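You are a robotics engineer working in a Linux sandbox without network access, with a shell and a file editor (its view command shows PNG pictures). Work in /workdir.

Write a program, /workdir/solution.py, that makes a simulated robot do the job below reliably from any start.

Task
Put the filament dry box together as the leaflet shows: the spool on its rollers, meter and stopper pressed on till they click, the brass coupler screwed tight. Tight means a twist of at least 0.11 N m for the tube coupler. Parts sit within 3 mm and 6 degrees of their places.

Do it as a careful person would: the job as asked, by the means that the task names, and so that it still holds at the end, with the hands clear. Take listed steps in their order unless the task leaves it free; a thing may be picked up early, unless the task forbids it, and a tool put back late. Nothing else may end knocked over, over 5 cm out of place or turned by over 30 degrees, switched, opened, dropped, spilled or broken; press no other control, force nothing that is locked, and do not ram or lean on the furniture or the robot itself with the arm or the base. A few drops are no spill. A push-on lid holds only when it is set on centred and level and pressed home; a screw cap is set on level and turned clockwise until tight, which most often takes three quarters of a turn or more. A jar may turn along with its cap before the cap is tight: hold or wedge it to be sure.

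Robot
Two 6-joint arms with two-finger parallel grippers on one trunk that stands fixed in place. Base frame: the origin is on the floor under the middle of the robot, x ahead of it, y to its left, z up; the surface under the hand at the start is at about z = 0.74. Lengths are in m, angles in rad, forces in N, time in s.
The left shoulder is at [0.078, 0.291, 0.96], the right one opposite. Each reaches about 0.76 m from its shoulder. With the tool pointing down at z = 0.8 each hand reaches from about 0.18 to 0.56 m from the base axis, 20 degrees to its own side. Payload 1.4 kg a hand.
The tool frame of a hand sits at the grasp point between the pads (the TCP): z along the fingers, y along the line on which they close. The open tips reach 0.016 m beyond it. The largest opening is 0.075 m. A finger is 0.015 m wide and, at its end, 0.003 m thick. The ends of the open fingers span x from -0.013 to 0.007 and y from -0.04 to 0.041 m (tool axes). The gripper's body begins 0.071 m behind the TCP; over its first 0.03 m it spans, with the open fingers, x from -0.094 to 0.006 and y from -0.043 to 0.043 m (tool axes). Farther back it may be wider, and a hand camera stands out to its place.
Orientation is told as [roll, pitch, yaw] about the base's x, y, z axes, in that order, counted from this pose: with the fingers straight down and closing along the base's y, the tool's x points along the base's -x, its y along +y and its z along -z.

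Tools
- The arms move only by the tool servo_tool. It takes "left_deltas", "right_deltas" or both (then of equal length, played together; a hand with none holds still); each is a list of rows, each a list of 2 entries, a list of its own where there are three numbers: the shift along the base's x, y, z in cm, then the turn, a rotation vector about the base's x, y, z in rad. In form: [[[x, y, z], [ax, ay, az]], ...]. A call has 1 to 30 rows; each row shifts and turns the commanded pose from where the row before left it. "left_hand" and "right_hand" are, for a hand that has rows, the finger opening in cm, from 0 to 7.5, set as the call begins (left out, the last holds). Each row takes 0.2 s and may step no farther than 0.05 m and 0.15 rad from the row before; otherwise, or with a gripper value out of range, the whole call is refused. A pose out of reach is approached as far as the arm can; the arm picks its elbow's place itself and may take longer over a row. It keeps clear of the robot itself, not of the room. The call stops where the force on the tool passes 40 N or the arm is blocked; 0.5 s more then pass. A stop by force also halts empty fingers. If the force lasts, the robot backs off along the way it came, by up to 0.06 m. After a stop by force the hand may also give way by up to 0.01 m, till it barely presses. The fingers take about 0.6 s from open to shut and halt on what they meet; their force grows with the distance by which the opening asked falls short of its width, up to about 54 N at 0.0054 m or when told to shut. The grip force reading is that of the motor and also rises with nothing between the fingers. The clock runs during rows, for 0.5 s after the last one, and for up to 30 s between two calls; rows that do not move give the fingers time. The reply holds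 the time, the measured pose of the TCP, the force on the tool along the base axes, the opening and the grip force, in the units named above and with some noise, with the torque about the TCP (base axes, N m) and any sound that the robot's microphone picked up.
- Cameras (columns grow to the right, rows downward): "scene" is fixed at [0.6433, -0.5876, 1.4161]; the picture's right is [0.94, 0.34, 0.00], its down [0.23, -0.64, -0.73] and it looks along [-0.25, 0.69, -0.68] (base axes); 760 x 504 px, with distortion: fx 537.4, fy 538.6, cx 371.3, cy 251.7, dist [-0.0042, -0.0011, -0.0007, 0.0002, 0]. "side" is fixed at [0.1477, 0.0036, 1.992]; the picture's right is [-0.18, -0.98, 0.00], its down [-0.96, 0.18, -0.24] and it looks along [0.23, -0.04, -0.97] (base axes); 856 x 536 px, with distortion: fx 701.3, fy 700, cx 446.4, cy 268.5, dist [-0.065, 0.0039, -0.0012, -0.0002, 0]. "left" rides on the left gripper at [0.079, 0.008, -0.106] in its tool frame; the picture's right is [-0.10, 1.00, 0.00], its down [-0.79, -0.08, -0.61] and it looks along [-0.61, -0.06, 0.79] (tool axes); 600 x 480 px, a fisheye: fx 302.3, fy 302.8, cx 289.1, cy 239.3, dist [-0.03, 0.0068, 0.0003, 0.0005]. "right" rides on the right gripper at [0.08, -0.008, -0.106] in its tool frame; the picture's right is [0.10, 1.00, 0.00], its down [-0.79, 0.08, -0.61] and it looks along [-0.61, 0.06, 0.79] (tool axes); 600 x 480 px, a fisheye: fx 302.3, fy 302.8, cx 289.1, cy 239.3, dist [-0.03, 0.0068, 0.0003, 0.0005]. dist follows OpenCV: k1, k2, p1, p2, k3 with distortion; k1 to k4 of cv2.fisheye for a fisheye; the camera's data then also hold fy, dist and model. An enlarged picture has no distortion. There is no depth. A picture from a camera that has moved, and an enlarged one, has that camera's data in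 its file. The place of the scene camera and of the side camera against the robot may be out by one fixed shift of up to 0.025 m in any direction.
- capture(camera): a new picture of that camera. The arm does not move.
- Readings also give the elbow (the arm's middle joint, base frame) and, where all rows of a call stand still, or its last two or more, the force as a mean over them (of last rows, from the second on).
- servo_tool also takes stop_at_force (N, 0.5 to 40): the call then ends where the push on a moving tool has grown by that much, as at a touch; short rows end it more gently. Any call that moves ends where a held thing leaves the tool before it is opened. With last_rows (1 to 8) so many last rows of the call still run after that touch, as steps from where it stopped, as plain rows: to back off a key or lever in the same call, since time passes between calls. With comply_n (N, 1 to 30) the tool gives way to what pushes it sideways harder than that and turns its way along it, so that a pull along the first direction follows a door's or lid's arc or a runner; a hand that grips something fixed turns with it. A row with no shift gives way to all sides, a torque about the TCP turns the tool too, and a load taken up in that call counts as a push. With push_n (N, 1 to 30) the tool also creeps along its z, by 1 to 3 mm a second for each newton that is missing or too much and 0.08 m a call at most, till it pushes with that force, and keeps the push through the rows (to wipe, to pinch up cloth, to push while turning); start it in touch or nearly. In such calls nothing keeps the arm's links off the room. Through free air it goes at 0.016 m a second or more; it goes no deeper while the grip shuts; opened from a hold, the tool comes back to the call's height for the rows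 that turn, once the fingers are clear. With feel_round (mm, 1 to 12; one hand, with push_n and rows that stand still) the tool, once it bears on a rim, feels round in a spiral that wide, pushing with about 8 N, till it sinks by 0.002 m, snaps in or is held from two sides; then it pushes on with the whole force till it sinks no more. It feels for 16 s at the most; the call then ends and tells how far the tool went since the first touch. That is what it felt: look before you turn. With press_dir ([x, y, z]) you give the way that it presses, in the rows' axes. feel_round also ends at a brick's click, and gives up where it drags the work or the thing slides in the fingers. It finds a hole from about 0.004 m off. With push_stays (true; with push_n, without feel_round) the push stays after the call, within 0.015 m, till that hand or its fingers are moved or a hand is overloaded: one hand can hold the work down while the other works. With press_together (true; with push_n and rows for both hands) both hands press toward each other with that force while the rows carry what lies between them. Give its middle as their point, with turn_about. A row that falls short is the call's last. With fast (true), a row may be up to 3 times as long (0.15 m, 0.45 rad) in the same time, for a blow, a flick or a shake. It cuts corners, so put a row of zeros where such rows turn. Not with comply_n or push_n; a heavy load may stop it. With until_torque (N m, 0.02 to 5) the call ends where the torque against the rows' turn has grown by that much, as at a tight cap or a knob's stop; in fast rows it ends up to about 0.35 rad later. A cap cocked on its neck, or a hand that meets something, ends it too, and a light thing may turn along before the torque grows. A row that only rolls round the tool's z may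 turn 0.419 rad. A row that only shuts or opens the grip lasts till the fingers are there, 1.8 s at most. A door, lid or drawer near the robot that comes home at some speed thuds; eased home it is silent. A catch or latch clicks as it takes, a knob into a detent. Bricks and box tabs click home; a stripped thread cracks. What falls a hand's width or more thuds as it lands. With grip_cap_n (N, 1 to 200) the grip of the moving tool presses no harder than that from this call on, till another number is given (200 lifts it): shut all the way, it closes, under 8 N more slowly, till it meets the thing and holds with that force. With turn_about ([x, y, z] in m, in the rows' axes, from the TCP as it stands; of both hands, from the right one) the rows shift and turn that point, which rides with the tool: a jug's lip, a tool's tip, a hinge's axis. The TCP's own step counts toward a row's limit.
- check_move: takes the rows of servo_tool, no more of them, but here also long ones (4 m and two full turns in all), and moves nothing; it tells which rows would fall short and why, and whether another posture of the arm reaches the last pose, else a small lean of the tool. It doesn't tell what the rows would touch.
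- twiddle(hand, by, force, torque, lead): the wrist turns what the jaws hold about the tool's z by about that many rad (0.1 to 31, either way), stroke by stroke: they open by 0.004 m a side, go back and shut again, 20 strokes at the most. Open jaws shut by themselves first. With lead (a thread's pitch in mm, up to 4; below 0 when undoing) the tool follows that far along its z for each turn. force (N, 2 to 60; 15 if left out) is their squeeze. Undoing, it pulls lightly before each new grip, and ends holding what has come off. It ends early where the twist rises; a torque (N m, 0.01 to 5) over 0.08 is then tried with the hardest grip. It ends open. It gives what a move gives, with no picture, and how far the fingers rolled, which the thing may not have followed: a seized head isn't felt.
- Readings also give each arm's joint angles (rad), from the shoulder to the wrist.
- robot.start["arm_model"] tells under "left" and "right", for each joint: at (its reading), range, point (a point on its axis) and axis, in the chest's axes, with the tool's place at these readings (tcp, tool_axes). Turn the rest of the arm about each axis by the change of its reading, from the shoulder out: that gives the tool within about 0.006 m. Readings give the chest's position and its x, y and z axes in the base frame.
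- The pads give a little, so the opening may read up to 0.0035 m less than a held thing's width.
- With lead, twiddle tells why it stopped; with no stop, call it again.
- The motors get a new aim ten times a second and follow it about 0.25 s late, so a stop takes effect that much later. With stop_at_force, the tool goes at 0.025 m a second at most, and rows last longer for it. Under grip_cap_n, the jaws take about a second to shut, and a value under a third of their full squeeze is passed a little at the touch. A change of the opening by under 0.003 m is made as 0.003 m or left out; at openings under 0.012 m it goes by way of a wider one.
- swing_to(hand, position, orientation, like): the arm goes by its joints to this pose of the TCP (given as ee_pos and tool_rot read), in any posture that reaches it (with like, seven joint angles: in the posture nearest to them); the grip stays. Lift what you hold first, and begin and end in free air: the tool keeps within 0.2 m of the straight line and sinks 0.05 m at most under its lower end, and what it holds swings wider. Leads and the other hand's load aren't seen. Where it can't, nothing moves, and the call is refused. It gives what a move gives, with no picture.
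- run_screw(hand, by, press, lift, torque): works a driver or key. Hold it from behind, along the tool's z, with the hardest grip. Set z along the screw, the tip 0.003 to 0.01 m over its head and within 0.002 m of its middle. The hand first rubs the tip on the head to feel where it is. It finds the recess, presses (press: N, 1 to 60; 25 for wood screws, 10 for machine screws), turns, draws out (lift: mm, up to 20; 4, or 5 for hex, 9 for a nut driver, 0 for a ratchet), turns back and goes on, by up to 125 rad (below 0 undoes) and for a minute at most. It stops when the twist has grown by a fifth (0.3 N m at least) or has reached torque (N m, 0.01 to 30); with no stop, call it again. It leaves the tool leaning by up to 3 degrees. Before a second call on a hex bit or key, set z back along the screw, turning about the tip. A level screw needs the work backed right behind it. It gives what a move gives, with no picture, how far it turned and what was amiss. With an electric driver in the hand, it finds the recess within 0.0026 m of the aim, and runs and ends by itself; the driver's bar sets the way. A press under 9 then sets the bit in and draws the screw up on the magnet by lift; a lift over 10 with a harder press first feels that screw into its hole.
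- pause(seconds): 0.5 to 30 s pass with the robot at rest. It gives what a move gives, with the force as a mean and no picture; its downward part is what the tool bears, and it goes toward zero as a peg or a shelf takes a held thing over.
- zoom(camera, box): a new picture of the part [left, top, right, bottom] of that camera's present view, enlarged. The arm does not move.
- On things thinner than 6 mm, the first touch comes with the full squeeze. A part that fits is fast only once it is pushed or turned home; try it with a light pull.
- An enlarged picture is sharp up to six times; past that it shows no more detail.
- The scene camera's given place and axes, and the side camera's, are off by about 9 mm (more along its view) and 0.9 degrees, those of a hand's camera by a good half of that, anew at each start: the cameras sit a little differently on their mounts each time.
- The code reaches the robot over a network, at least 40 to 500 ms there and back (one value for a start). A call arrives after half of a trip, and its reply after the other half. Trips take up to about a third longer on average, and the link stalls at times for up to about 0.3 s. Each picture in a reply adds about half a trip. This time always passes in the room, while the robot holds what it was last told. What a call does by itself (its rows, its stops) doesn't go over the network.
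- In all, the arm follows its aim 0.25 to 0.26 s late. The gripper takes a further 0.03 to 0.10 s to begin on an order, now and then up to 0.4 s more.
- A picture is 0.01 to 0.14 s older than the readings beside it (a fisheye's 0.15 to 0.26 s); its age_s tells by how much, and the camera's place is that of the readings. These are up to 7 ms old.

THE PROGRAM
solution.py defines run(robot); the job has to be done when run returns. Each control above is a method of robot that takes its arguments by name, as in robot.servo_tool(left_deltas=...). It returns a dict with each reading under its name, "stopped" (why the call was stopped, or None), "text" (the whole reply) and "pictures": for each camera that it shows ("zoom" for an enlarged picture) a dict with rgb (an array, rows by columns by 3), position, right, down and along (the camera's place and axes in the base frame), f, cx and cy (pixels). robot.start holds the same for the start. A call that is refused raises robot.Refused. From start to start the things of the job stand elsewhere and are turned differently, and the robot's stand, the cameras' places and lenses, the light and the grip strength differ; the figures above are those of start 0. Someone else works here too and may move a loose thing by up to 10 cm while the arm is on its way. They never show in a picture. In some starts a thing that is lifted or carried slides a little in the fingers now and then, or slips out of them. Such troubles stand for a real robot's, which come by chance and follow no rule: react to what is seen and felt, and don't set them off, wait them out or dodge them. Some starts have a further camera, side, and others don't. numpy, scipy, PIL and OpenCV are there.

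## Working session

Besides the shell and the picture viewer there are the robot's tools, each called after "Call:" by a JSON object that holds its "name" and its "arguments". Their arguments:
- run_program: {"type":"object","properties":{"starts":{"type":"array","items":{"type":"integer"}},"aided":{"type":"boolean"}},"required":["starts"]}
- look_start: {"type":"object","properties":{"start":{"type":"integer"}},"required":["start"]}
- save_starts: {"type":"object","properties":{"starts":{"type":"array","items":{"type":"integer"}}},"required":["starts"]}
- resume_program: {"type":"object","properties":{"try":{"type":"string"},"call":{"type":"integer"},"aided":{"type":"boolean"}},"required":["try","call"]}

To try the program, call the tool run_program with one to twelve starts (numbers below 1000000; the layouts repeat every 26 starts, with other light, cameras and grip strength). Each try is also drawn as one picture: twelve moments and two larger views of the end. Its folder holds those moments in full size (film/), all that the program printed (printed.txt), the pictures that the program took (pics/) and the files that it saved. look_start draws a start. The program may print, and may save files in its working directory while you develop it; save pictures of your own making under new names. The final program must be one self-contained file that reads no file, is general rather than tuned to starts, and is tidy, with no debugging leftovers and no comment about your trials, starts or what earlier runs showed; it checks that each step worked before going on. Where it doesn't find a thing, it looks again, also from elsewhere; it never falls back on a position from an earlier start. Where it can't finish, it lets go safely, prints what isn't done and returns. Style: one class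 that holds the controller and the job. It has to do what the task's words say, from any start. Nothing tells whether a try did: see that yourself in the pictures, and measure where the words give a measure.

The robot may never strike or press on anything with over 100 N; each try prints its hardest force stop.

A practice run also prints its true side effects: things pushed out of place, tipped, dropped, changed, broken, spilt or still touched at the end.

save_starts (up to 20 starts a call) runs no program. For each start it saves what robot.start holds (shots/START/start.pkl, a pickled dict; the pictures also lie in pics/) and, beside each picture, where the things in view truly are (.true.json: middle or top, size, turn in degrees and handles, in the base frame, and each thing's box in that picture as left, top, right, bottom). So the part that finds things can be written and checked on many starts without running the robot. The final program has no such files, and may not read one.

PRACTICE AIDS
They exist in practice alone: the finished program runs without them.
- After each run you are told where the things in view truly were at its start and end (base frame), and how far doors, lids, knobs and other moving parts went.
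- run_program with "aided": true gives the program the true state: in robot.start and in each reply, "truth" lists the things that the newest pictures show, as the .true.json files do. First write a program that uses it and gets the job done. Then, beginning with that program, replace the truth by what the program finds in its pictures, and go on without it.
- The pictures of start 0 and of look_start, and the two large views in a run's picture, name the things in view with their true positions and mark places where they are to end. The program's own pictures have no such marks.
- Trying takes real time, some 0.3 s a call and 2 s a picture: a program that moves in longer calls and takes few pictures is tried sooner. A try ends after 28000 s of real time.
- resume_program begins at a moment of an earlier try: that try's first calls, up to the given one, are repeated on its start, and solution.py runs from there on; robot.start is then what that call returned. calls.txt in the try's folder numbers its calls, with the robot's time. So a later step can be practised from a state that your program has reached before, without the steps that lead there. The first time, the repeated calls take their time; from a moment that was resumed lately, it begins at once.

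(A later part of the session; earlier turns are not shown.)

```bash
cd /workdir; cat src/e_kinds.py; cat dev/devjob.py; cat solution.py; cat dev/sum.sh
```

```text
# ---------------------------------------------------------------- what is known of each kind of thing

def attitudes(tilts, yaws, axis=Y):
    """Ways to lie: each a tilt with the yaws that it may have, all in degrees."""
    return [(spin(axis * tilt * DEG), yaws) for tilt in tilts]


def filling(solid):
    """Balls (x, y, z, radius) that fill a box or drum."""
    radius = np.clip(solid.half.min() / 2, min(solid.half.min(), 5 * MM), 20 * MM)
    inner = solid.half - radius
    points = block(*(np.linspace(-half, half, int(np.ceil(half / radius / 0.9)) + 1) for half in inner))
    if solid.round:
        points[:, :2] *= np.minimum(1, inner[0] / np.maximum(length(points[:, :2]), 1e-9))[:, None]
    return np.c_[carry(solid.frame, points), np.full(len(points), radius)]


def kind(name, paints, voxel, rests, solids):
    """paints: the colours it is searched by; voxel: the search's grain in mm; rests: how it may lie;
    solids: the room it takes up."""
    balls = np.concatenate([filling(solid) for solid in solids])
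    return Record(name=name, shape=SHAPES[name], paints=paints, voxel=voxel * MM, rests=rests, solids=solids, balls=balls,
                  core=np.random.default_rng(0).choice(balls[:, :3], 30), size=length(SHAPES[name].high - SHAPES[name].low))


HALF_TURN, FULL_TURN, FLAT = range(0, 180, 15), range(0, 360, 15), attitudes([0], [0])
KINDS = {k.name: k for k in (
    kind("base", ["teal"], 10, attitudes([0], range(0, 180, 9)),
         [upright_box((-102, 102), (-48, 48), (0, 7)), upright_box((-95, 95), (31, 40), (0, 29)),
          upright_box((-95, 95), (-40, -31), (0, 29)), upright_box((62, 94), (-31, 31), (0, 24)),
          upright_box((-94, -62), (-31, 31), (0, 24))]),
    kind("hood", ["teal"], 10, attitudes([0], range(0, 360, 9)),
         [upright_box((-99, 99), (-44, 44), (0, 143)), upright_box((-22, 22), (-7, 7), (140, 167)),
          upright_drum(24.3, (140, 149.3), (-62, 0)), upright_drum(5, (140, 151), (46, -22)),
          upright_drum(5, (140, 151), (76, 16))]),
    kind("leaflet", ["paper"], 10, attitudes([0], range(-40, 41, 4)),
         [box(pose(turn(Y * LEAFLET_SLANT), (0.078, 0, 0.127)), (0.005, 0.21, 0.15)), upright_box((60, 230), (-210, 210), (0, 100))]),
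    kind("basket", ["paper"], 10, attitudes([0], range(0, 180, 9)),
         [upright_box((-149, 149), (-119, 119), (0, 63)), upright_box((-115, 115), (-80, 80), (0, 100))]),
    kind("board", ["lit grey", "pale"], 10, attitudes([0], range(0, 360, 3)),
         [upright_box((-285, 285), (-150, 150), (0, 6)), upright_box((147, 243), (-110, -42), (0, 8.5)),
          upright_box((147, 243), (-110, -101), (0, 18)), upright_box((147, 243), (-51, -42), (0, 18)),
          upright_box((156, 244), (50, 110), (0, 12)), upright_box((156, 172), (50, 110), (0, 21)),
          upright_box((228, 244), (50, 110), (0, 21)), upright_box((-600, -310), (-150, 150), (0, 48))]),
    kind("spool", ["purple", "lit card"], 7, attitudes([90], HALF_TURN) + attitudes([70, 52, 35], FULL_TURN) + FLAT,
         [upright_drum(60, (-22, 22))]),
    kind("cartridge", ["lit grey", "lit granule"], 4,
         attitudes([0, 90], HALF_TURN) + attitudes([30, 62], FULL_TURN) + attitudes([90], HALF_TURN, X),
         [upright_box((-11, 11), (-25, 25), (-29, 29))]),
    kind("roller", ["lit white"], 4, attitudes([90], HALF_TURN) + FLAT,
         [upright_drum(8, (-36.5, 36.5)), upright_drum(10.5, (24, 29.6)), upright_drum(10.5, (-29.6, -24))]),
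    kind("meter", ["black", "lit display"], 4, attitudes([0], range(0, 180, 20)), [upright_drum(20.5, (-8, 8))]),
    kind("stopper", ["red"], 4, FLAT + attitudes([90], range(0, 360, 30)), [upright_drum(8.5, (-7.7, 7.7))]),
    kind("coupler", ["lit brass", "blue"], 4, FLAT + attitudes([100], range(0, 360, 30)),
         [upright_drum(11, (-9, 3)), upright_drum(7, (0, 9))]),
)}

PAD = np.array([1, 0, 10.5]) * MM        # where the pads bear on a small thing, in the tool frame


def grips(*families):
    """Tool poses in a part's frame. Each family is (point between the pads in mm, closing axis, the fingers'
    direction, pitches about the closing axis in degrees, width in mm, cost)."""
    tools, widths, costs = [], [], []
    for point, closing, fingers, pitches, width, cost in families:
        upright = pose(np.c_[np.cross(closing, fingers), closing, fingers], np.array(point) * MM)
        tools += [upright @ spin(Y * pitch * DEG) @ shift(-PAD) for pitch in pitches]
        widths += [width * MM] * len(pitches)
        costs += [cost] * len(pitches)
    return Record(tools=np.array(tools), widths=np.array(widths), costs=np.array(costs, float))


# Poses of the shut hand that put the lowest edge of its fingertips on the origin, from above.
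TIPS = np.array([0.6, 0, 16]) * MM
POKES = np.array([spin(Z * yaw * DEG) @ spin(Y * (180 + pitch) * DEG) @ shift(X * np.sign(pitch) * 4 * MM - TIPS)
                  for yaw in range(0, 360, 15) for pitch in range(-45, 36, 10)])


def pinches(level, closing, pitches, width):
    """Families of grips on a round part from above. The fingertips reach down to a level of the part, in mm,
    and stay clear of the table if it lies on its side."""
    families = []
    for pitch in pitches:
        cos, sin = np.cos(pitch * DEG), np.sin(pitch * DEG)
        back = np.sign(sin) * max(0, 5.5 * abs(sin) + 6 * abs(cos) + 2.7 - width / 2)
        families.append((np.cross(closing, Z) * back + Z * (level + 5.5 * cos + 5 * abs(sin)), closing, -Z, [pitch], width, 0))
    return families


def pick_ups(width, height):
    """Families of further grips that only serve to take a small drum that lies on its side."""
    return ([((1.5, 0, 0), side * Y, -X, range(-50, 51, 10), width, 0.3) for side in (-1, 1)]
            + [((1.5, 0, 0), side * Z, -X, [0], height, 0.3) for side in (-1, 1)])


def handling(name, squeeze, weight, rim, looks, leeway, turns, stands, grips):
    """squeeze and weight in N; rim: the height over its seat at which a part that is off centre lands, and looks: those
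    at which it is lined up, in mm; leeway: how far aside, up (mm) and turned (degrees) it may seem when it is seated;
    turns: its symmetries; stands: the attitudes in which it may be put aside."""
    vars(KINDS[name]).update(squeeze=squeeze, weight=weight, rim=rim * MM, looks=np.array(looks) * MM,
                             leeway=np.multiply(leeway, [MM, MM, DEG]), turns=np.array(turns), stands=stands, grips=grips)


def yawed(step, span=180, attitude=np.eye(4)):
    return [each @ attitude for each in spins(Z, np.arange(0, span, step) * DEG)]


ON_SIDE, ROUND = spin(Y * np.pi / 2), yawed(10, 360)
ROUND_BOTH_WAYS = ROUND + yawed(10, 360, spin(X * np.pi))
SLIGHT, STEEP = range(-40, 41, 10), range(-70, 71, 10)
handling("roller", 20, 0.2, 17.5, (36, 24), (4, 4, 6), ROUND_BOTH_WAYS, yawed(45, 180, ON_SIDE),
         grips(*[((1, 0, z), Y, -X, STEEP, 16, abs(z) / 40) for z in (-10, 0, 10)]))
handling("cartridge", 20, 0.4, 16.5, (35, 23), (4, 5, 6), [np.eye(4)] + [spin(axis * np.pi) for axis in (X, Y, Z)],
         yawed(45) + yawed(45, 180, ON_SIDE),
         grips(*[((0, 0, z), X, -Z, STEEP, 22, cost) for z, cost in ((12, 0), (19, 0.3))],
               *[((0, 0, z), Y, -Z, STEEP, 50, cost) for z, cost in ((12, 0.15), (19, 0.45))],
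               ((0, 0, 0), Y, -X, SLIGHT, 50, 0.3)))
handling("spool", 30, 3.0, 4.5, (40, 26, 11), (2.8, 3.5, 3.5), ROUND_BOTH_WAYS, yawed(30, 180, ON_SIDE),
         grips(*[((r, 0, 0), Z, -X, range(-45, 46, 15), 44, cost) for r, cost in ((33, 0), (45, 0.5))],
               *[((36.5, side * aside, 14), side * X, -Z, [pitch], 47.5, 2)      # by the hub's hole and the rim
                 for side in (-1, 1) for pitch, aside in ((-40, -4), (-30, -1), (-20, 2), (-10, 4), (0, 6))]))
handling("hood", 30, 2.5, 21.5, (146, 136, 75, 40, 28), (4, 4, 2.5), [np.eye(4)], yawed(45, 360),
         grips(*[((0, 0, 153), axis * s, -Z, range(-50, 51, 5), width, cost)
                 for axis, width, cost in ((X, 44, 0), (Y, 14, 1)) for s in (-1, 1)]))
handling("meter", 25, 0.2, 6.3, (25, 13), (4, 3.8, 5), [np.eye(4)], yawed(60, 360),
         grips(*[family for each in ROUND for family in pinches(1.8, each[:3, 0], SLIGHT, 41)]))
handling("stopper", 25, 0.05, 8.2, (27, 15), (4, 4.5, 10), ROUND, [np.eye(4)] + yawed(90, 360, ON_SIDE),
         grips(*pinches(-2.7, Y, STEEP, 17), *pick_ups(17, 15.4)))
handling("coupler", 20, 0.2, 8, (27, 15), (4, 5.3, 10), ROUND, [np.eye(4)] + yawed(90, 360, ON_SIDE),
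         grips(*pinches(-4.5, Y, STEEP, 21.6), *pick_ups(21.6, 18)))


def seats(*places, attitude=np.eye(4)):
    return [shift(np.array(place) * MM) @ attitude for place in places]


# Where each kind of part belongs: the thing that carries it, and its poses in that thing's frame.
SEATS = {
    "roller": ("base", seats((-36, 0, 22), (36, 0, 22), attitude=spin(X * np.pi / 2))),
    "cartridge": ("base", seats((-78, 0, 36.5), (78, 0, 36.5))),
    "spool": ("base", seats((0, 0, 79), attitude=spin(X * np.pi / 2))),
    "hood": ("base", seats((0, 0, 7.5)) + seats((0, 0, 7.5), attitude=spin(Z * np.pi))),
    "stopper": ("hood", seats((46, -22, 150))),
    "meter": ("hood", seats((-62, 0, 151))),
    "coupler": ("hood", seats((76, 16, 152))),
}

PARTS = ("roller 1", "roller 2", "cartridge 1", "cartridge 2", "spool", "hood", "stopper", "meter", "coupler")
SEARCH_ORDER = ("leaflet", "spool", "basket", "meter", "stopper", "coupler", *PARTS[:4], "board")
STEPS = (PARTS[:4], PARTS[2:5], PARTS[5:])      # parts that are checked together
PRESSED = ("stopper", "meter")
FASTENED = (*PRESSED, "coupler")
PRESSING = (9, 15, 21, 26, 31, 35, 39)    # N
BRISK = Record(step=2.5 * DEG, rows=10, torque=0.08)      # how the coupler is turned till it resists (N m)
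SLOW = Record(step=0.5 * DEG, rows=28, torque=0.17)       # and from there on, to a safe margin over tight
STUCK = 0.27                              # N m, a reading that friction alone doesn't give
MOST_TURNS = 6
HARD, BEARING = 50, 4.5                   # N, the grip and the push while screwing

FURNITURE = [upright_box((-1000, 2000), (-2000, 2000), (0, 740)), *BODY]
UNSEEN = [upright_box((150, 1000), (-1000, 1000), (700, 920)), upright_box((590, 1000), (-1000, 1000), (700, 1020))]
WORK_AREA = np.array([[0.16, -0.72], [0.76, 0.46]])
"""logging subclass + checkpoints"""
from harness import *
import harness, io
class P(pickle.Pickler):
    def persistent_id(s,o):
        if isinstance(o,Record) and 'voxel' in vars(o): return o.name
class U(pickle.Unpickler):
    def persistent_load(s,p): return KINDS[p]
def mm(v): return np.round(np.asarray(v)*1000,1)
_fit=harness.fit; LAST=[None]
def fit_logged(*a,**k):
    LAST[0]=_fit(*a,**k); return LAST[0]
harness.fit=fit_logged
_cand=harness.candidates
def cand_logged(kind,views,area,levels,things,*a):
    t0=time.process_time(); r=_cand(kind,views,area,levels,things,*a)
    print('    cand',kind.name,len(levels),'levels',f'{time.process_time()-t0:.0f}s',[(round(c.support*100),round(c.score*100),mm(c.pose[:3,3]).round().astype(int).tolist()) for c in r[:3]]); return r
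harness.candidates=cand_logged
class Dev(DryBoxJob):
    verbose=1
    def log(s,*a): print(f'[{s.robot.n} {s.robot.t:.0f}s]',*a)
    def save(s,tag):
        d={k:v for k,v in vars(s).items() if k not in('robot','reply','heard','_v','_press')}
        for v in s.views: v.cache={}
        if tag!='survey': d['views']=[]
        d['_n']=s.robot.n; d['_truth']=s.robot.truth
        P(open(f'state_{tag}.pkl','wb')).dump(d); s.log('checkpoint',tag)
    @classmethod
    def resume(cls,tap,path):
        s=cls.__new__(cls); d=U(open(path,'rb')).load(); tap.n=d.pop('_n'); tap.truth={**d.pop('_truth'),**tap.truth}
        vars(s).update(d); s.robot=tap; s.heard=''; s.reply=tap.start
        for t in s.things.values(): t.fast=getattr(t,'fast',False); t.turned=getattr(t,'turned',0.)
        return s
    def shot(s,tag,view,items):
        cv2.imwrite(f'o_{s.robot.n:04d}_{tag}.jpg',overlay(view,items)[...,::-1])
    def refit(s,thing,view,*a,**k):
        p=thing.pose; r=super().refit(thing,view,*a,**k); f=LAST[0]
        s.log('  refit',thing.name,f'sup {f.support:.2f} seen {f.seen:.2f} moved',mm(between(p,f.pose)))
        s.shot(thing.name.replace(' ',''),view,[(thing.kind.shape,f.pose)]); return r
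    def best_fit(s,*a):
        LAST[0]=r=super().best_fit(*a); return r
    def judge(s,arm,thing):
        r=super().judge(arm,thing); m=s.misfit(thing); s.log('  judge',thing.name,r,mm(m[:2]),f'{m[2]/DEG:.1f}deg',thing.fast,f'{thing.turned:.2f}',s.truth_rel(thing.kind.name)); return r
    def best_poke(s,thing):
        r=super().best_poke(thing); s.log('PRESS',thing.name,r.arm.name,f'cost {r.cost:.2f} tilt {np.arccos(-r.poke[2,2])/DEG:.0f}'); return r
    def entered(s,thing):
        r=super().entered(thing); m=s.misfit(thing); s.log('  entered',r,mm(m[:2]),f'{m[2]/DEG:.1f}deg',s.truth_rel(thing.kind.name)); return r
    def inspect(s,parts):
        s.log('INSPECT',[p.name for p in parts]); return super().inspect(parts)
    def close_up(s,*a):
        s._v=super().close_up(*a); return s._v
    def check_hold(s,arm):
        g=arm.grasp; super().check_hold(arm); f=LAST[0]
        s.log('  hold',f'open {arm.opening*1000:.1f} sup {f.support:.2f} seen {f.seen:.2f} moved',mm(between(g,arm.grasp)))
        s.shot('hold',s._v,[(arm.held.kind.shape,f.pose)])
    def off(s,arm,frame): return mm(arm.held.pose[:3,3]-frame[:3,3])
    def dip(s,arm,carrier,seat):
        super().dip(arm,carrier,seat); s.log('  dip: off',s.off(arm,carrier.pose@seat),'rim',mm(arm.held.kind.rim))
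    def bear_down(s,arm):
        s._press=(true_tool(arm),TIPS)
        try: return super().bear_down(arm)
        finally: s._press=None
    _press=None
    def send(s,arm,*a,**k):
        r=super().send(arm,*a,**k)
        if s._press:
            T,p=s._press; N=true_tool(arm); s.log('   press',mm(carry(N,p)-carry(T,p)),mm(between(T,N)[3:]),'F',arm.force,'T',mm(arm.torque),'lead',mm(arm.command-arm.joints).round())
        return r
    def drive(s,arm,*a,**k):
        p=true_tool(arm); r=super().drive(arm,*a,**k)
        if 'until_torque' in k: s.log('  stroke',k['until_torque'],r,len(a[0]),mm(between(p,true_tool(arm))),'F',arm.force,'T',mm(arm.torque),s.tr())
        return r
    def tr(s):
        T=s.robot.truth; return [(T[n][0]['yaw'],T[n][0]['centre'][2]) for n in('coupler','hood') if n in T]
    def install(s,thing):
        if is_home(thing) and not s.lost: return
        super().install(thing); s.log('PLACED',thing.name,s.truth_rel(thing.kind.name))
    def settle(s,arm,goal,point=PAD,*a,**k):
        n=s.robot.n; fl=k.get('fall',a[2] if len(a)>2 else Z)
        def e():
            d=carry(goal,point)-carry(true_tool(arm),point); d[:2]-=fl[:2]/fl[2]*d[2]; return mm(np.r_[d,between(true_tool(arm),goal)[3:]])
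        e0=e()
        r=super().settle(arm,goal,point,*a,**k); s.log('  settle',e0[:3],'->',e(),s.robot.n-n,'steps'); return r
    def find(s,thing):
        s.log('FIND',thing.name,mm(thing.pose[:3,3])); super().find(thing); s.log('  found',mm(centre_of(thing)),'z-axis',thing.pose[:3,2].round(2).tolist(),[(t['centre'],t['tilt']) for t in s.robot.truth.get(thing.kind.name,[])])
    def grasp(s,plan):
        thing=plan.thing; t=thing.pose@plan.grip; s.log('TAKE',thing.name,plan.arm.name,f'cost {plan.cost:.2f} width {plan.width*1000:.0f} tilt {np.arccos(-t[2,2])/DEG:.0f} to {plan.carrier.name}'); super().grasp(plan)
    def lower(s,arm,frame,*a):
        n=s.robot.n; super().lower(arm,frame,*a); s.log('  lower: off',s.off(arm,frame),'F',arm.force,s.robot.n-n,'steps')
    def read(s,reply):
        super().read(reply); s.watch()
        t=reply.get('text','')
        if reply.get('stopped') or 'heard' in t or 'out of reach' in t: s.log('  !!',[l.replace('; the commanded pose is now the measured one','.') for l in t.split('\n') if not l.startswith(('left_','right_','chest','t:','left joints','right joints'))])
    def watch(s):
        old=getattr(s,'_seen',None) or {}; s._seen={k:[np.array(t['centre']) for t in v] for k,v in s.robot.truth.items()}
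        busy=[a.held.kind.name for a in s.arms if a.held is not None]; last=getattr(s,'_busy',{}); last.update({b:s.robot.n for b in busy}); s._busy=last
        for k,v in s._seen.items():
            if k in s.things and s.things[k].carrier is not None and k!='hood' or k+' 1' in s.things and s.things[k+' 2'].carrier is not None: continue
            for p in v:
                if k in old and len(old[k])==len(v) and s.robot.n-last.get(k,-9)>1 and min(length(p-o) for o in old[k])>0.006: s.log('  MOVED',k,'to',mm(p),'from',[mm(o).tolist() for o in old[k]])
    def truth_rel(s,name):
        T=s.robot.truth; b=T['base'][0]; B=standing(np.array(b['centre'])-[0,0,.0145],b['yaw']*DEG)
        return [(mm(carry(inverse(B),t['centre'])).tolist(),t['yaw']-b['yaw'],t['tilt']) for t in T.get(name,[])]
def start(robot,state=None):
    sys.stdout=open('log.txt','w',buffering=1)
    tap=Tap(robot); return Dev.resume(tap,state) if state else Dev(tap)
import sys; sys.path.insert(0,'/workdir/dev')
from devjob import *
class X(Dev):
    def survey(s):
        r=super().survey(); s.save('survey'); return r
def run(robot):
    sys.stdout=open('log.txt','w',buffering=1)
    job=X(Tap(robot))
    try: job.run()
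    except Exception: traceback.print_exc(file=sys.stdout)
    finally: job.robot.save(); job.save('end'); print('CPU',time.process_time())
#!/bin/bash
# summary of a run: dev/sum.sh 029 [starts]
r=$1; shift; for d in ${@:-$(ls -d runs/${r}_start* | sed 's/.*start//')}; do echo "== $d"; grep -E "TAKE|PRESS|Trying|FIND|INSPECT|Giving|Not done|MOVED|Traceback|Error|put together" runs/${r}_start$d/log.txt | sed -E 's/^\[([0-9]+) [0-9]+s\] +/\1 /; s/ cost ([0-9.]+)( width [0-9]+)? tilt / \1\//; s/TAKE //; s/ to (base|hood)//; s/ left/ L/; s/ right/ R/; s/Trying again: /!! /; s/ from \[\[.*//; s/INSPECT .*,.*/INSP*/; s/cartridge /car/; s/roller /rol/' | cut -c1-90 | uniq -c | sed -E 's/^ +1 //; s/^ +([0-9]+) /\1x /' | paste -sd'|' | cut -c1-${W:-1500}; done
```

```bash
cd /workdir; cat src/d_arms.py; cat dev/harness.py; cat dev/ov.py
```

```text
# ---------------------------------------------------------------- kinematics

# Joint axes and their offsets from the joint before: swivel, shoulder, elbow, wrist pitch, wrist side, roll.
LINKS = ((Z, (0, 0, 0)), (Y, (0.02, 0, 0)), (Y, (0, 0, 0.264)), (Y, (-0.06, 0, 0.245)), (-X, (0, 0, 0.074)), (Z, (0, 0, 0)))
TOOL_OFFSET = np.array([0.044, 0, 0.1663])
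UPPER_ARM, FOREARM, ELBOW_CRANK = 0.264, np.hypot(0.245, 0.06), np.arctan2(0.06, 0.245)
JOINT_LOW = np.array([-2.2, -1.0, ELBOW_CRANK + 0.25, -1.535, -1.535, -2.059])
JOINT_HIGH = np.array([2.2, 2.05, 2.9, 1.535, 1.535, 2.059])
FRICTION_LAG = np.array([8, 22, 14, 13, 16, 14]) * 1e-3      # how far a joint trails its command
STIFFNESS = np.array([80, 80, 80, 12, 10, 10])               # N m per rad
BACKLASH = np.array([3.3, 0, 0, 0, 2.1, 1.5]) * 1e-3
# Expected size of an arm's errors: joint zeros, sag, the foot's pose, the tool's pose.
ERROR_SPREAD = np.repeat([0.03, 0.04, 0.007, 0.012, 0.002, 0.005], [6, 4, 3, 3, 3, 3])


def link_frames(joints):
    """Frames of the six links and of the tool, relative to the arm's foot; joints may be a stack."""
    frames = [np.eye(4)]
    for k, (axis, offset) in enumerate(LINKS):
        frames.append(frames[-1] @ shift(offset) @ spins(axis, joints[..., k]))
    return frames[1:] + [frames[-1] @ shift(TOOL_OFFSET)]


def solve_joints(tool):
    """Joint angles for tool poses relative to the arm's foot (nan where out of reach)."""
    x, z = tool[..., :3, 0], tool[..., :3, 2]
    wrist = tool[..., :3, 3] - TOOL_OFFSET[0] * x - TOOL_OFFSET[2] * z
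    swivel = np.arctan2(wrist[..., 1], wrist[..., 0])
    level = np.swapaxes(spins(Z, swivel)[..., :3, :3], -1, -2)
    x, z, wrist = (np.moveaxis((level @ v[..., None])[..., 0], -1, 0) for v in (x, z, wrist))
    pitch, side = np.arctan2(z[0], z[2]) % (2 * np.pi), np.arcsin(np.clip(z[1], -1, 1))
    out = wrist[0] - LINKS[1][1][0] - LINKS[4][1][2] * np.sin(pitch)
    up = wrist[2] - LINKS[4][1][2] * np.cos(pitch)
    cosine = (out ** 2 + up ** 2 - UPPER_ARM ** 2 - FOREARM ** 2) / (2 * UPPER_ARM * FOREARM)
    bend = np.where(np.abs(cosine) < 1, np.arccos(np.clip(cosine, -1, 1)), np.nan)
    shoulder = np.arctan2(out, up) - np.arctan2(FOREARM * np.sin(bend), UPPER_ARM + FOREARM * np.cos(bend))
    roll = np.arctan2(x[1] * np.cos(side) - (x[0] * np.sin(pitch) + x[2] * np.cos(pitch)) * np.sin(side),
                      x[0] * np.cos(pitch) - x[2] * np.sin(pitch))
    elbow = bend + ELBOW_CRANK
    return np.stack([swivel, shoulder, elbow, pitch - shoulder - elbow, side, roll], -1)


def joint_errors(errors, joints):
    """How far the links stand from their readings: zero offsets, and sag in proportion to gravity's lever."""
    slopes = np.cumsum(joints[..., 1:4], -1) - [0, ELBOW_CRANK, 0]
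    levers = np.cumsum((np.sin(slopes) * [UPPER_ARM, FOREARM, 0.14])[..., ::-1], -1)[..., ::-1]
    sideways = -0.07 * np.sin(joints[..., 4:5]) * np.cos(slopes[..., 2:])
    still = np.zeros_like(sideways)
    return errors[:6] + np.concatenate([still, errors[6:9] * levers, -errors[9] * sideways, still], -1)


def true_frames(arm, joints, errors=None):
    """Where the links and the tool of an arm really are, by its calibration."""
    errors = arm.errors if errors is None else errors
    frames = [nudged(arm.foot, errors[10:16]) @ f for f in link_frames(joints + joint_errors(errors, joints))]
    return frames[:-1] + [frames[-1] @ nudged(np.eye(4), errors[16:])]


def true_tool(arm, joints=None):
    return true_frames(arm, arm.joints if joints is None else joints)[-1]


def joints_for(arm, tool):
    """The joint angles at which the tool really has the given poses."""
    ideal = solve_joints(inverse(nudged(arm.foot, arm.errors[10:16])) @ tool @ inverse(nudged(np.eye(4), arm.errors[16:])))
    return ideal - joint_errors(arm.errors, ideal - arm.errors[:6])


def joint_room(joints):
    """Distance from the nearest joint limit, negative where a pose is out of reach."""
    return np.nan_to_num(np.minimum(joints - JOINT_LOW, JOINT_HIGH - joints).min(-1), nan=-1)


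def tool_slopes(arm, joints, point):
    """Motion of a point that rides with the tool, and the tool's turn, per joint angle."""
    frames = true_frames(arm, joints)
    axes = [frame[:3, :3] @ axis for frame, (axis, _) in zip(frames, LINKS)]
    return np.array([np.r_[np.cross(axis, point - frame[:3, 3]), axis] for frame, axis in zip(frames, axes)]).T


def calibrate(arms, sightings, landmark):
    """Errors of the arms, and the pose of a landmark, that best explain how the hand cameras saw it."""
    size = len(ERROR_SPREAD)
    state = np.concatenate([arm.errors for arm in arms] + [np.zeros(6)])
    level = between(landmark, standing([*landmark[:2, 3], BOARD], heading(landmark)))
    expected = np.r_[np.zeros(size * len(arms)), level]
    spread = np.concatenate([ERROR_SPREAD] * len(arms) + [[1, 1, 0.003, 0.012, 0.012, 1]])

    def gaps(values):
        place, result = nudged(landmark, values[-6:]), np.zeros((len(sightings), 6))
        for k, arm in enumerate(arms):
            own = [i for i, s in enumerate(sightings) if s.arm is arm]
            if own:
                tools = true_frames(arm, np.array([sightings[i].joints for i in own]), values[k * size:(k + 1) * size])[-1]
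                seen = tools @ np.array([sightings[i].from_tool for i in own])
                result[own] = np.c_[seen[:, :3, 3] - place[:3, 3], turn_of(seen @ inverse(place))]
        return result / np.repeat([0.0009, 0.004], 3)

    for _ in range(4):
        now = gaps(state)
        weight = np.repeat(1 / (1 + (now ** 2).sum(1) / (4 * np.median((now ** 2).sum(1)) + 12)), 6)
        slopes = np.stack([(gaps(state + 1e-6 * e) - now).ravel() for e in np.eye(len(state))], 1) / 1e-6
        state = state - np.linalg.solve(slopes.T @ (slopes * weight[:, None]) + np.diag(spread ** -2),
                                        slopes.T @ (now.ravel() * weight) + (state - expected) / spread ** 2)
    return [state[k * size:(k + 1) * size] for k in range(len(arms))], nudged(landmark, state[-6:])


# ---------------------------------------------------------------- clearance

FAR = 0.03              # clearances beyond this are not told apart
BODY_MARGIN = 0.009     # what the robot keeps between an arm and its body
FOREARM_BALLS = np.array([(-0.06, 0, 0.1), (-0.06, 0, 0.17), (-0.06, 0, 0.245)])
WRIST_BALLS = np.array([(0, 0, 0.04), (-0.06, 0, 0.074)])


def box(frame, half_sizes):
    return Record(frame=frame, half=np.array(half_sizes, float), round=False)


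def drum(frame, radius, half_height):
    return Record(frame=frame, half=np.array([radius, radius, half_height], float), round=True)


def upright_box(x, y, z):
    """A box from three (low, high) pairs in mm."""
    limits = np.array([x, y, z]) * MM
    return box(shift(limits.mean(1)), np.diff(limits)[:, 0] / 2)


def upright_drum(radius, z, centre=(0, 0)):
    return drum(shift(np.array([*centre, np.mean(z)]) * MM), radius * MM, (z[1] - z[0]) / 2 * MM)


# The robot's stand, its mast, and the feet of the arms with their plates.
BODY = [upright_box((-100, 160), (-420, 420), (790, 855)), upright_drum(45, (850, 1600), (-30, 0)),
        *[upright_drum(65, (850, 1050), (60, y)) for y in (-300, 300)],
        *[upright_box((-100, 80), (y - 105, y + 105), (850, 878)) for y in (-300, 300)]]


def placed(solids, frame):
    return [Record(frame=frame @ solid.frame, half=solid.half, round=solid.round) for solid in solids]


def distance_to(solid, points):
    """Signed distance from points to a box or drum."""
    local = carry(inverse(solid.frame), points)
    if solid.round:
        beyond = np.stack([length(local[..., :2]), np.abs(local[..., 2])], -1) - solid.half[1:]
    else:
        beyond = np.abs(local) - solid.half
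    return length(np.maximum(beyond, 0)) + np.minimum(beyond.max(-1), 0)


def clearance(balls, radii, solids):
    """For each set of balls (sets, balls, 3), the least gap to the solids."""
    gaps = np.full(balls.shape[:2], FAR)
    x, y, z = (np.ascontiguousarray(balls[..., k]) for k in range(3))
    for solid in solids:
        centre, extent = solid.frame[:3, 3], np.abs(solid.frame[:3, :3]) @ solid.half + FAR
        near = np.nonzero((np.abs(z - centre[2]) < extent[2] + radii) & (np.abs(x - centre[0]) < extent[0] + radii)
                          & (np.abs(y - centre[1]) < extent[1] + radii))
        gaps[near] = np.minimum(gaps[near], distance_to(solid, balls[near]) - radii[near[1]])
    return gaps.min(1)


def in_sight(eyes, points, solids):
    """Whether the lines from eyes to points pass the solids' bounding boxes."""
    free = np.ones(np.broadcast(eyes, points).shape[:-1], bool)
    for solid in solids:
        start, end = carry(inverse(solid.frame), eyes), carry(inverse(solid.frame), points)
        planes = np.array([(side * solid.half - start) / (end - start + 1e-9) for side in (-1, 1)])
        free &= np.maximum(planes.min(0).max(-1), 0) > np.minimum(planes.max(0).min(-1), 1)
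    return free


def hand_balls(opening):
    """Balls (x, y, z, radius) in the tool frame that fill the hand; the farther from the tips, the more padded."""
    balls = [(90, 0, -132, 30)] + [(x, 0, -122, 14) for x in (0, 20, 40, 60)] + [(-44, 0, z, 38) for z in (-105, -135, -165)]
    balls += [(x, y, -76, 18) for x in (-84, -57, -31, -4) for y in (-40, -13, 13, 40)]
    for z, back, thickness, count in ((14.5, -5.5, 3, 3), (9, -10, 4, 4), (2, -17, 5, 4), (-6, -24, 7, 4), (-16, -34, 10, 4),
                                      (-28, -53, 15, 4), (-40, -78, 21, 5), (-55, -97, 29, 5)):
        radius = thickness / 2
        balls += [(x, side * (opening / 2 / MM + radius), z, radius + max(0, -z) / 20)
                  for x in np.linspace(back + radius, 6.5 - radius, count) for side in (-1, 1)]
    return np.array(balls) * MM


def arm_clearance(arm, joints, balls, solids):
    """Least gap between the solids and an arm whose tool carries the given balls, for a stack of joint angles.

    The robot keeps clear of its own body by its readings, so that has to be allowed for as well.
    """
    def gaps(errors, solids):
        frames = true_frames(arm, joints, errors)
        centres = np.concatenate([carry_each(frames[-1], balls[:, :3]), carry_each(frames[2], FOREARM_BALLS),
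                                  carry_each(frames[3], WRIST_BALLS)], 1)
        return clearance(centres, np.r_[balls[:, 3], [0.05] * 5], solids)

    return np.minimum(gaps(arm.errors, solids), gaps(0 * arm.errors, BODY) - BODY_MARGIN)


def strides(start, end, size):
    """Evenly spaced joint angles from just after start to end, no joint moving by more than size at a time."""
    count = max(1, int(np.ceil(np.abs(end - start).max() / size)))
    return start + (end - start) * (np.arange(1, count + 1) / count)[:, None]
"""dev harness: loads src/*.py, records replies, replays them"""
import sys,os,glob,pickle,time,traceback,shutil
os.environ.setdefault('OPENBLAS_NUM_THREADS','1')
sys.path.insert(0,'/workdir/dev')
SRC=os.environ.get('SRC','/workdir/src')
SOURCE=''.join(open(f).read() for f in sorted(glob.glob(SRC+'/[a-y]*.py')))
def load(text,name):
    open(name,'w').write(text); exec(compile(text,name,'exec'),globals())
load(SOURCE,os.path.abspath('loaded.py') if '/runs/' in os.getcwd() else '/workdir/tmp/loaded.py')
cv2.setNumThreads(1)
np.set_printoptions(suppress=True,precision=1,linewidth=170)
NAMES={'roller base':'base','clear hood':'hood','sample spool':'spool','spool roller':'roller','desiccant cartridge':'cartridge','humidity meter':'meter','outlet stopper':'stopper','tube coupler':'coupler','dry box leaflet':'leaflet','shirt basket':'basket'}
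class Tap:
    """wraps the robot; keeps replies (without pixels) and the newest truth"""
    def __init__(s,robot):
        s.r=robot; s.start=robot.start; s.Refused=robot.Refused; s.log=[]; s.truth={}; s.n=0; s.t=0; s.note(robot.start)
    def note(s,r):
        s.t=r.get('t',s.t); new={}
        for t in r.get('truth') or []:
            if t['name'] in NAMES: new.setdefault(NAMES[t['name']],[]).append(t)
        for k,v in new.items():
            if k in('roller','cartridge') and len(v)<2:
                v=v+sorted(s.truth.get(k,[]),key=lambda t:-length(np.subtract(t['centre'],v[0]['centre'])))[:1]
            s.truth[k]=v
    def __getattr__(s,name):
        def f(**k):
            s.n+=1
            try: r=getattr(s.r,name)(**k)
            except s.Refused as e: s.log.append((name,k,str(e))); raise
            c=dict(r)
            if 'pictures' in c: c['pictures']={a:{x:y for x,y in p.items() if x!='rgb'} for a,p in c['pictures'].items()}
            s.log.append((name,k,c)); s.note(r); return r
        return f
    def save(s): pickle.dump(dict(start=dict(s.start),log=s.log),open('tape.pkl','wb'))
class Done(BaseException): pass
class Replay:
    class Refused(Exception): pass
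    def __init__(s,folder,stop=10**9):
        d=pickle.load(open(folder+'/tape.pkl','rb')); s.start=d['start']; s.log=d['log']; s.i=0; s.folder=folder; s.stop=stop
        s.files=[f for f in sorted(glob.glob(folder+'/pics/*.png'),key=lambda f:int(os.path.basename(f).split('_')[0])) if not os.path.basename(f).startswith('000_')]
        s.files=s.files[-sum(len(r.get('pictures') or {}) for _,_,r in s.log if not isinstance(r,str)):]
    def __getattr__(s,name):
        def f(**k):
            if s.i>=min(len(s.log),s.stop): raise Done('end of tape')
            n,kk,r=s.log[s.i]; s.i+=1
            if n!=name: raise Done(f'diverged at {s.i}: {name} vs {n}')
            if isinstance(r,str): raise s.Refused(r)
            r=dict(r)
            if r.get('pictures'): r['pictures']={a:{**p,'rgb':cv2.imread(s.files.pop(0))[...,::-1].copy()} for a,p in r['pictures'].items()}
            return r
        return f
def centre_of(thing,frame=None):
    frame=thing.pose if frame is None else frame
    return carry(frame,thing.kind.shape.centre)
def overlay(view,items,k=1,crop=False):
    im=np.clip(view.rgb.astype(np.float32)*170/np.exp(view.tone[1]),0,255).astype(np.uint8)
    im=cv2.resize(im,None,fx=k,fy=k,interpolation=cv2.INTER_CUBIC); allp=[]
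    for n,(model,frame) in enumerate(items):
        pixel=length(carry(frame,model.centre)-view.pose[:3,3])/view.lens['f']
        e=visible_edges(model,frame,view,max(.3*MM,pixel*.5),int(np.clip(length(model.high-model.low)/pixel*k*1.2,60,900)),[it for j,it in enumerate(items) if j!=n])
        px=(project(view.lens,carry(inverse(view.pose)@frame,e.points))+.5)*k-.5; allp.append(px)
        for x,y in px: cv2.circle(im,(int(x*16),int(y*16)),16,(255,0,255),-1,cv2.LINE_AA,4)
    if crop and sum(map(len,allp))>5:
        a=np.concatenate(allp); c=(a.min(0)+a.max(0))/2; h=int((a.max(0)-a.min(0)).max()*.6+12)
        im=cv2.getRectSubPix(im,(2*h,2*h),(float(int(c[0]))+.5,float(int(c[1]))+.5))
    return im
from mont import mont
"""montage of overlay shots: ov.py run first last [cols] [w]"""
import sys,glob,os; from mont import *
fs=[f for f in sorted(glob.glob(sys.argv[1]+'/o_*.jpg')) if int(sys.argv[2])<=int(os.path.basename(f)[2:6])<=int(sys.argv[3])]
mont([cv2.imread(f)[...,::-1] for f in fs],int(sys.argv[4]) if len(sys.argv)>4 else 5,int(sys.argv[5]) if len(sys.argv)>5 else 300,'/workdir/tmp/m.png',[os.path.basename(f)[2:-4] for f in fs])
```

```bash
cd /workdir; grep -E "stroke|!!" runs/029_start18/log.txt | tail -32 | cut -c1-230
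```

```text
[543 879s]   stroke 0.08 False 10 [  -1.2    2.9   -0.4   -0.2    0.3 -435.1] F [ 1.6 -2.7  6.3] T [-40.  50.  90.] [(78.0, 0.908), (-7.0, 0.837)]
[544 882s]   stroke 0.08 False 10 [   0.9    3.4   -0.1    0.4    1.9 -428.7] F [ 1.  -1.2  6.2] T [-90.  30.  90.] [(54.0, 0.908), (-7.0, 0.837)]
[545 885s]   stroke 0.08 False 10 [   2.5    2.6   -1.    -1.8    0.9 -429.4] F [-4.2  2.   4.9] T [-50.  80.  80.] [(29.0, 0.908), (-7.0, 0.837)]
[546 888s]   stroke 0.08 False 10 [   3.6    1.5    0.1   -2.6    1.5 -427.5] F [-4.5  1.8  4.2] T [-10.  60.  90.] [(5.0, 0.908), (-7.0, 0.837)]
[547 891s]   stroke 0.08 False 10 [   3.7   -0.6    0.2   -6.6    1.6 -425.6] F [-4.8  1.3  3.4] T [ 90. 140.  70.] [(-20.0, 0.907), (-7.0, 0.837)]
[548 894s]   stroke 0.08 False 7 [   2.7   -1.2    0.3   -3.3    2.2 -296. ] F [-6.2  1.9  3.3] T [110. 100.  70.] [(-37.0, 0.907), (-7.0, 0.837)]
[564 926s]   stroke 0.08 False 10 [  -0.4    1.6   -0.4   -4.2    4.9 -426.9] F [ 2.8 -2.2  6.4] T [-220.  -20.   70.] [(-61.0, 0.907), (-7.0, 0.837)]
[565 929s]   stroke 0.08 False 10 [   0.7    2.3   -0.1   -2.9    2.4 -431.7] F [ 3.2 -2.5  6.2] T [-50.   0.  70.] [(-86.0, 0.907), (-7.0, 0.837)]
[566 932s]   stroke 0.08 False 10 [   1.4    1.9   -1.    -3.6    3.4 -428.6] F [-4.9  2.7  4. ] T [-60. -30.  50.] [(-111.0, 0.907), (-7.0, 0.837)]
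[567 935s]   stroke 0.08 False 10 [   2.2    0.5   -0.2   -2.1    2.9 -430.2] F [-5.1  2.4  4.4] T [-90. -60.  60.] [(-136.0, 0.907), (-7.0, 0.837)]
[568 938s]   stroke 0.08 False 10 [   2.7   -0.7    0.3   -7.8    6.  -432.8] F [-5.5  2.6  4.4] T [-60. -50.  50.] [(-161.0, 0.907), (-7.0, 0.837)]
[569 941s]   stroke 0.08 False 9 [   1.7   -0.8    0.2  -11.6    4.2 -379.1] F [-5.5  1.7  4. ] T [180. 200.  70.] [(177.0, 0.907), (-7.0, 0.837)]
[586 973s]   stroke 0.08 False 10 [  -1.2    3.4   -0.3   -2.1   -1.2 -425.4] F [ 1.6 -2.5  6. ] T [-120.  -10.  110.] [(153.0, 0.907), (-7.0, 0.837)]
[587 976s]   stroke 0.08 False 10 [   0.9    3.1   -0.1   -2.3   -3.  -426. ] F [ 2.  -1.5  6.2] T [-100.   30.   60.] [(129.0, 0.907), (-7.0, 0.837)]
[588 979s]   stroke 0.08 False 10 [   2.5    3.1   -0.9    1.3    5.8 -425. ] F [-4.5  2.2  5. ] T [-70.  50. 100.] [(104.0, 0.907), (-7.0, 0.837)]
[589 982s]   stroke 0.08 False 10 [   3.6    0.7   -0.    -4.8    3.  -433.5] F [-4.9  2.5  5. ] T [-50.   0.  60.] [(80.0, 0.907), (-7.0, 0.837)]
[590 986s]   stroke 0.08 False 10 [   4.3   -0.1    0.4   -5.6    1.2 -428.2] F [-5.   1.6  4.2] T [ 50. 140.  60.] [(55.0, 0.907), (-7.0, 0.837)]
[591 988s]   stroke 0.08 False 7 [   3.1   -1.3    0.2    1.3    2.2 -294.5] F [-5.7  1.9  3.9] T [ 80. 110.  60.] [(38.0, 0.907), (-7.0, 0.837)]
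[605 1015s]   stroke 0.08 False 10 [  -0.6    2.1   -0.4   -1.2    3.4 -431.3] F [ 2.5 -2.7  6.6] T [-70. -20.  90.] [(14.0, 0.907), (-7.0, 0.837)]
[606 1018s]   stroke 0.08 False 10 [   0.8    2.4   -0.1    1.3    4.4 -425. ] F [ 2.6 -2.4  6.6] T [-80.  40.  90.] [(-10.0, 0.906), (-7.0, 0.837)]
[607 1021s]   stroke 0.08 False 10 [   1.5    1.8   -1.     1.6    7.  -423.7] F [-4.7  3.   3.8] T [-130.    0.   40.] [(-34.0, 0.906), (-7.0, 0.837)]
[608 1024s]   stroke 0.08 False 10 [   2.5    1.    -0.1    0.1    2.9 -428.5] F [-4.8  2.8  3.9] T [-70. 130.  80.] [(-58.0, 0.906), (-7.0, 0.837)]
[609 1027s]   stroke 0.08 False 10 [   2.8   -0.5    0.2   -5.4    3.  -431.3] F [-5.1  2.2  3.3] T [-60.   0.  70.] [(-83.0, 0.906), (-7.0, 0.837)]
[610 1030s]   stroke 0.08 False 9 [   2.4   -1.     0.3    0.1    3.6 -381.2] F [-5.8  2.1  3.7] T [130. 160.  70.] [(-104.0, 0.906), (-7.0, 0.837)]
[628 1062s]   stroke 0.08 False 10 [  -0.9    3.    -0.2   -4.3    5.1 -425.1] F [ 2.5 -2.6  6.6] T [-220.  -40.   90.] [(-129.0, 0.906), (-7.0, 0.837)]
[629 1065s]   stroke 0.08 False 10 [   0.8    3.    -0.2   -1.9    4.9 -418.9] F [ 2.5 -1.8  6.5] T [-120.   30.  140.] [(-153.0, 0.906), (-7.0, 0.837)]
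[630 1069s]   !! ['stopped in row 9 (left hand): the torque grew by the amount asked.']
[631 1070s]   stroke 0.08 True 10 [   3.     2.2    0.5   -1.     9.5 -323.6] F [-0.6 -0.3  0.2] T [  10. -130.   60.] [(-172.0, 0.906), (-7.0, 0.837)]
[632 1079s]   stroke 0.17 False 28 [   2.3   -0.6   -1.3   -4.8   11.3 -208.8] F [-4.8  2.   3. ] T [-80. -60. 480.] [(177.0, 0.906), (-19.0, 0.837)]
[634 1089s]   stroke 0.17 False 28 [   2.2   -0.4   -1.1   -1.4   11.4 -217.6] F [-4.8  1.5  3.4] T [ -60. -120.  380.] [(165.0, 0.906), (-31.0, 0.837)]
[636 1094s]   !! ['stopped in row 11 (left hand): the torque grew by the amount asked.']
[637 1095s]   stroke 0.17 True 28 [ -0.   -0.3   0.1   1.7   4.9 -73.2] F [-0.9  0.2 -1. ] T [   0. -210.   70.] [(161.0, 0.906), (-35.0, 0.837)]
```

```bash
cd /workdir; for s in 15 17; do echo == $s; grep -E "stroke|stopped|TAKE coupler" runs/029_start$s/log.txt | tail -17 | cut -c1-170; done; ls runs | tail -32 | paste -sd' '
```

```text
== 15
[619 1063s]   stroke 0.08 False 10 [   0.4    0.5    0.2    3.3    3.9 -429. ] F [-4.6  1.4  2.8] T [ 0.  0. 60.] [(113.0, 0.907), (89.0, 0.837)]
[620 1065s]   stroke 0.08 False 7 [   0.7   -0.3    0.     2.7    3.  -301.6] F [-4.1  2.5  2.9] T [-100.  -30.   80.] [(96.0, 0.906), (89.0, 0.837)]
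[624 1069s] TAKE coupler left cost 2.97 width 22 tilt 10 to hood
[624 1069s] TAKE coupler left cost 2.97 width 22 tilt 10 to hood
[636 1095s]   stroke 0.08 False 10 [   0.3    0.4   -0.8   -0.6    7.2 -436.2] F [-4.2  3.2  3.2] T [  0. -40.  70.] [(71.0, 0.906), (89.0, 0.837)]
[637 1098s]   stroke 0.08 False 10 [  -0.5    0.8    0.8   -1.8    2.4 -431.5] F [ 4.3 -3.   6.5] T [130.  40.  50.] [(46.0, 0.906), (89.0, 0.837)]
[638 1102s]   stroke 0.08 False 10 [   0.     0.7   -0.1    1.     0.3 -436.4] F [ 3.7 -2.3  6.6] T [60. 10. 50.] [(21.0, 0.906), (89.0, 0.837)]
[639 1104s]   stroke 0.08 False 10 [  -0.1    0.8   -0.     7.1    8.8 -436.1] F [ 4.1 -2.7  5.2] T [90.  0. 90.] [(-4.0, 0.906), (89.0, 0.837)]
[640 1108s]   stroke 0.08 False 10 [   0.2    0.7   -0.2    7.2    3.9 -437.1] F [ 4.  -2.4  5.3] T [   0. -190.   50.] [(-29.0, 0.906), (89.0, 0.837)]
[641 1111s]   !! ['stopped in row 9 (left hand): the torque grew by the amount asked.']
[642 1112s]   stroke 0.08 True 10 [   0.6    0.1    0.2    4.7   -5.2 -331.6] F [-0.4  0.3 -0.1] T [-10. -30. -60.] [(-48.0, 0.906), (88.0, 0.837)]
[643 1120s]   stroke 0.17 False 28 [  -1.2    1.4   -0.6    0.1    3.6 -225.6] F [ 2.1 -1.9  4.1] T [-30. -40. 240.] [(-56.0, 0.906), (88.0, 0.837)]
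[644 1122s]   !! ['stopped in row 7 (left hand): the torque grew by the amount asked.']
[645 1122s]   stroke 0.08 True 10 [   1.3    0.9    0.1   -0.9   -7.5 -212.9] F [-0.5  0.1 -0.1] T [ 10. -30.  10.] [(-58.0, 0.906), (86.0, 0.837)]
[646 1130s]   stroke 0.17 False 28 [  -1.5    4.4   -0.6    2.5    9.  -195.8] F [ 1.6 -2.1  4.1] T [-70. -50. 480.] [(-66.0, 0.906), (78.0, 0.837)]
[648 1133s]   stroke 0.17 False 7 [ -2.4   0.4  -0.1   1.2   1.7 -30. ] F [ 4.3 -3.7  6. ] T [ 60. 140. 430.] [(-68.0, 0.906), (76.0, 0.838)]
[650 1136s]   stroke 0.17 False 4 [-1.   0.9 -0.5  0.4  6.  -1.9] F [ 4.  -3.4  5.7] T [ 50. 110. 380.] [(-68.0, 0.906), (76.0, 0.838)]
== 17
[605 1189s]   stroke 0.08 False 10 [   0.1    0.7    0.    -1.3   -1.9 -428.9] F [-3.2  0.6  5.5] T [-90.  80.  50.] [(-17.0, 0.906), (-88.0, 0.837)]
[606 1192s]   stroke 0.08 False 10 [  -0.2    0.6    1.1   -2.3  -11.3 -422. ] F [2.8 1.3 5.7] T [-50.  40.  70.] [(-41.0, 0.906), (-88.0, 0.837)]
[607 1196s]   stroke 0.08 False 10 [   0.4    0.4   -0.1   -3.5  -10.6 -426.5] F [3.  1.3 6.3] T [-160.   60.   60.] [(-66.0, 0.906), (-88.0, 0.837)]
[608 1200s]   !! ['stopped in row 10 (right hand): the torque grew by the amount asked.']
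[609 1201s]   stroke 0.08 True 10 [   0.8    0.8    0.1   -4.3  -11.7 -370.5] F [0.  0.4 0.6] T [-110.   90.  -10.] [(-87.0, 0.906), (-88.0, 0.837)]
[610 1208s]   !! ['stopped in row 17 (right hand): the torque grew by the amount asked.']
[611 1208s]   stroke 0.17 True 28 [  -0.5    0.    -0.2   -3.2    2.2 -126.1] F [ 0.2  0.2 -0.2] T [ 30. -30.  50.] [(-94.0, 0.906), (-89.0, 0.837)]
[612 1217s]   stroke 0.17 False 28 [   0.4   -1.2   -1.5   -4.6    4.2 -203.4] F [-1.9 -0.6  5. ] T [  0. -30. 430.] [(-105.0, 0.906), (-89.0, 0.837)]
[614 1225s]   stroke 0.17 False 28 [  -0.3   -1.3   -1.4   -4.4    3.1 -228.2] F [-1.9 -0.2  4. ] T [ 10. -10. 180.] [(-105.0, 0.906), (-89.0, 0.837)]
[615 1227s]   !! ['stopped in row 5 (right hand): the torque grew by the amount asked.']
[616 1228s]   stroke 0.08 True 10 [   0.7    0.5    0.7   -0.2    2.  -143.3] F [ 0.1  0.8 -0.4] T [-10. -40. -20.] [(-105.0, 0.906), (-89.0, 0.837)]
[617 1230s]   !! ['stopped in row 4 (right hand): the torque grew by the amount asked.']
[618 1231s]   stroke 0.17 True 28 [ 0.1 -0.1 -0.1  0.   2.9 -2.7] F [-0.6 -0.6  0. ] T [  10. -110.   40.] [(-105.0, 0.906), (-89.0, 0.838)]
[619 1237s]   !! ['stopped in row 17 (right hand): the torque grew by the amount asked.']
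[620 1238s]   stroke 0.17 True 28 [  0.3   0.5  -0.2  -0.1   9.3 -89.7] F [0.  0.7 0.3] T [-10. -90.  70.] [(-107.0, 0.906), (-91.0, 0.837)]
[621 1240s]   !! ['stopped in row 5 (right hand): the torque grew by the amount asked.']
[622 1241s]   stroke 0.17 True 28 [ 0.2 -0.2 -0.2 -2.2  3.8 -3.5] F [-1.   0.1 -0.6] T [-40. -60.  70.] [(-107.0, 0.906), (-91.0, 0.838)]
020_start22 021_start22 022_start12 022_start5 023_start8 024_start6 024_start7 025_start12 025_start5 026_start10 026_start5 026_start6 026_start7 027_start11 027_start15 027_start17 027_start18 027_start19 027_start20 028_start11 028_start15 028_start17 028_start18 028_start20 028_start24 029_start11 029_start15 029_start17 029_start18 029_start19 029_start20 029_start24
```

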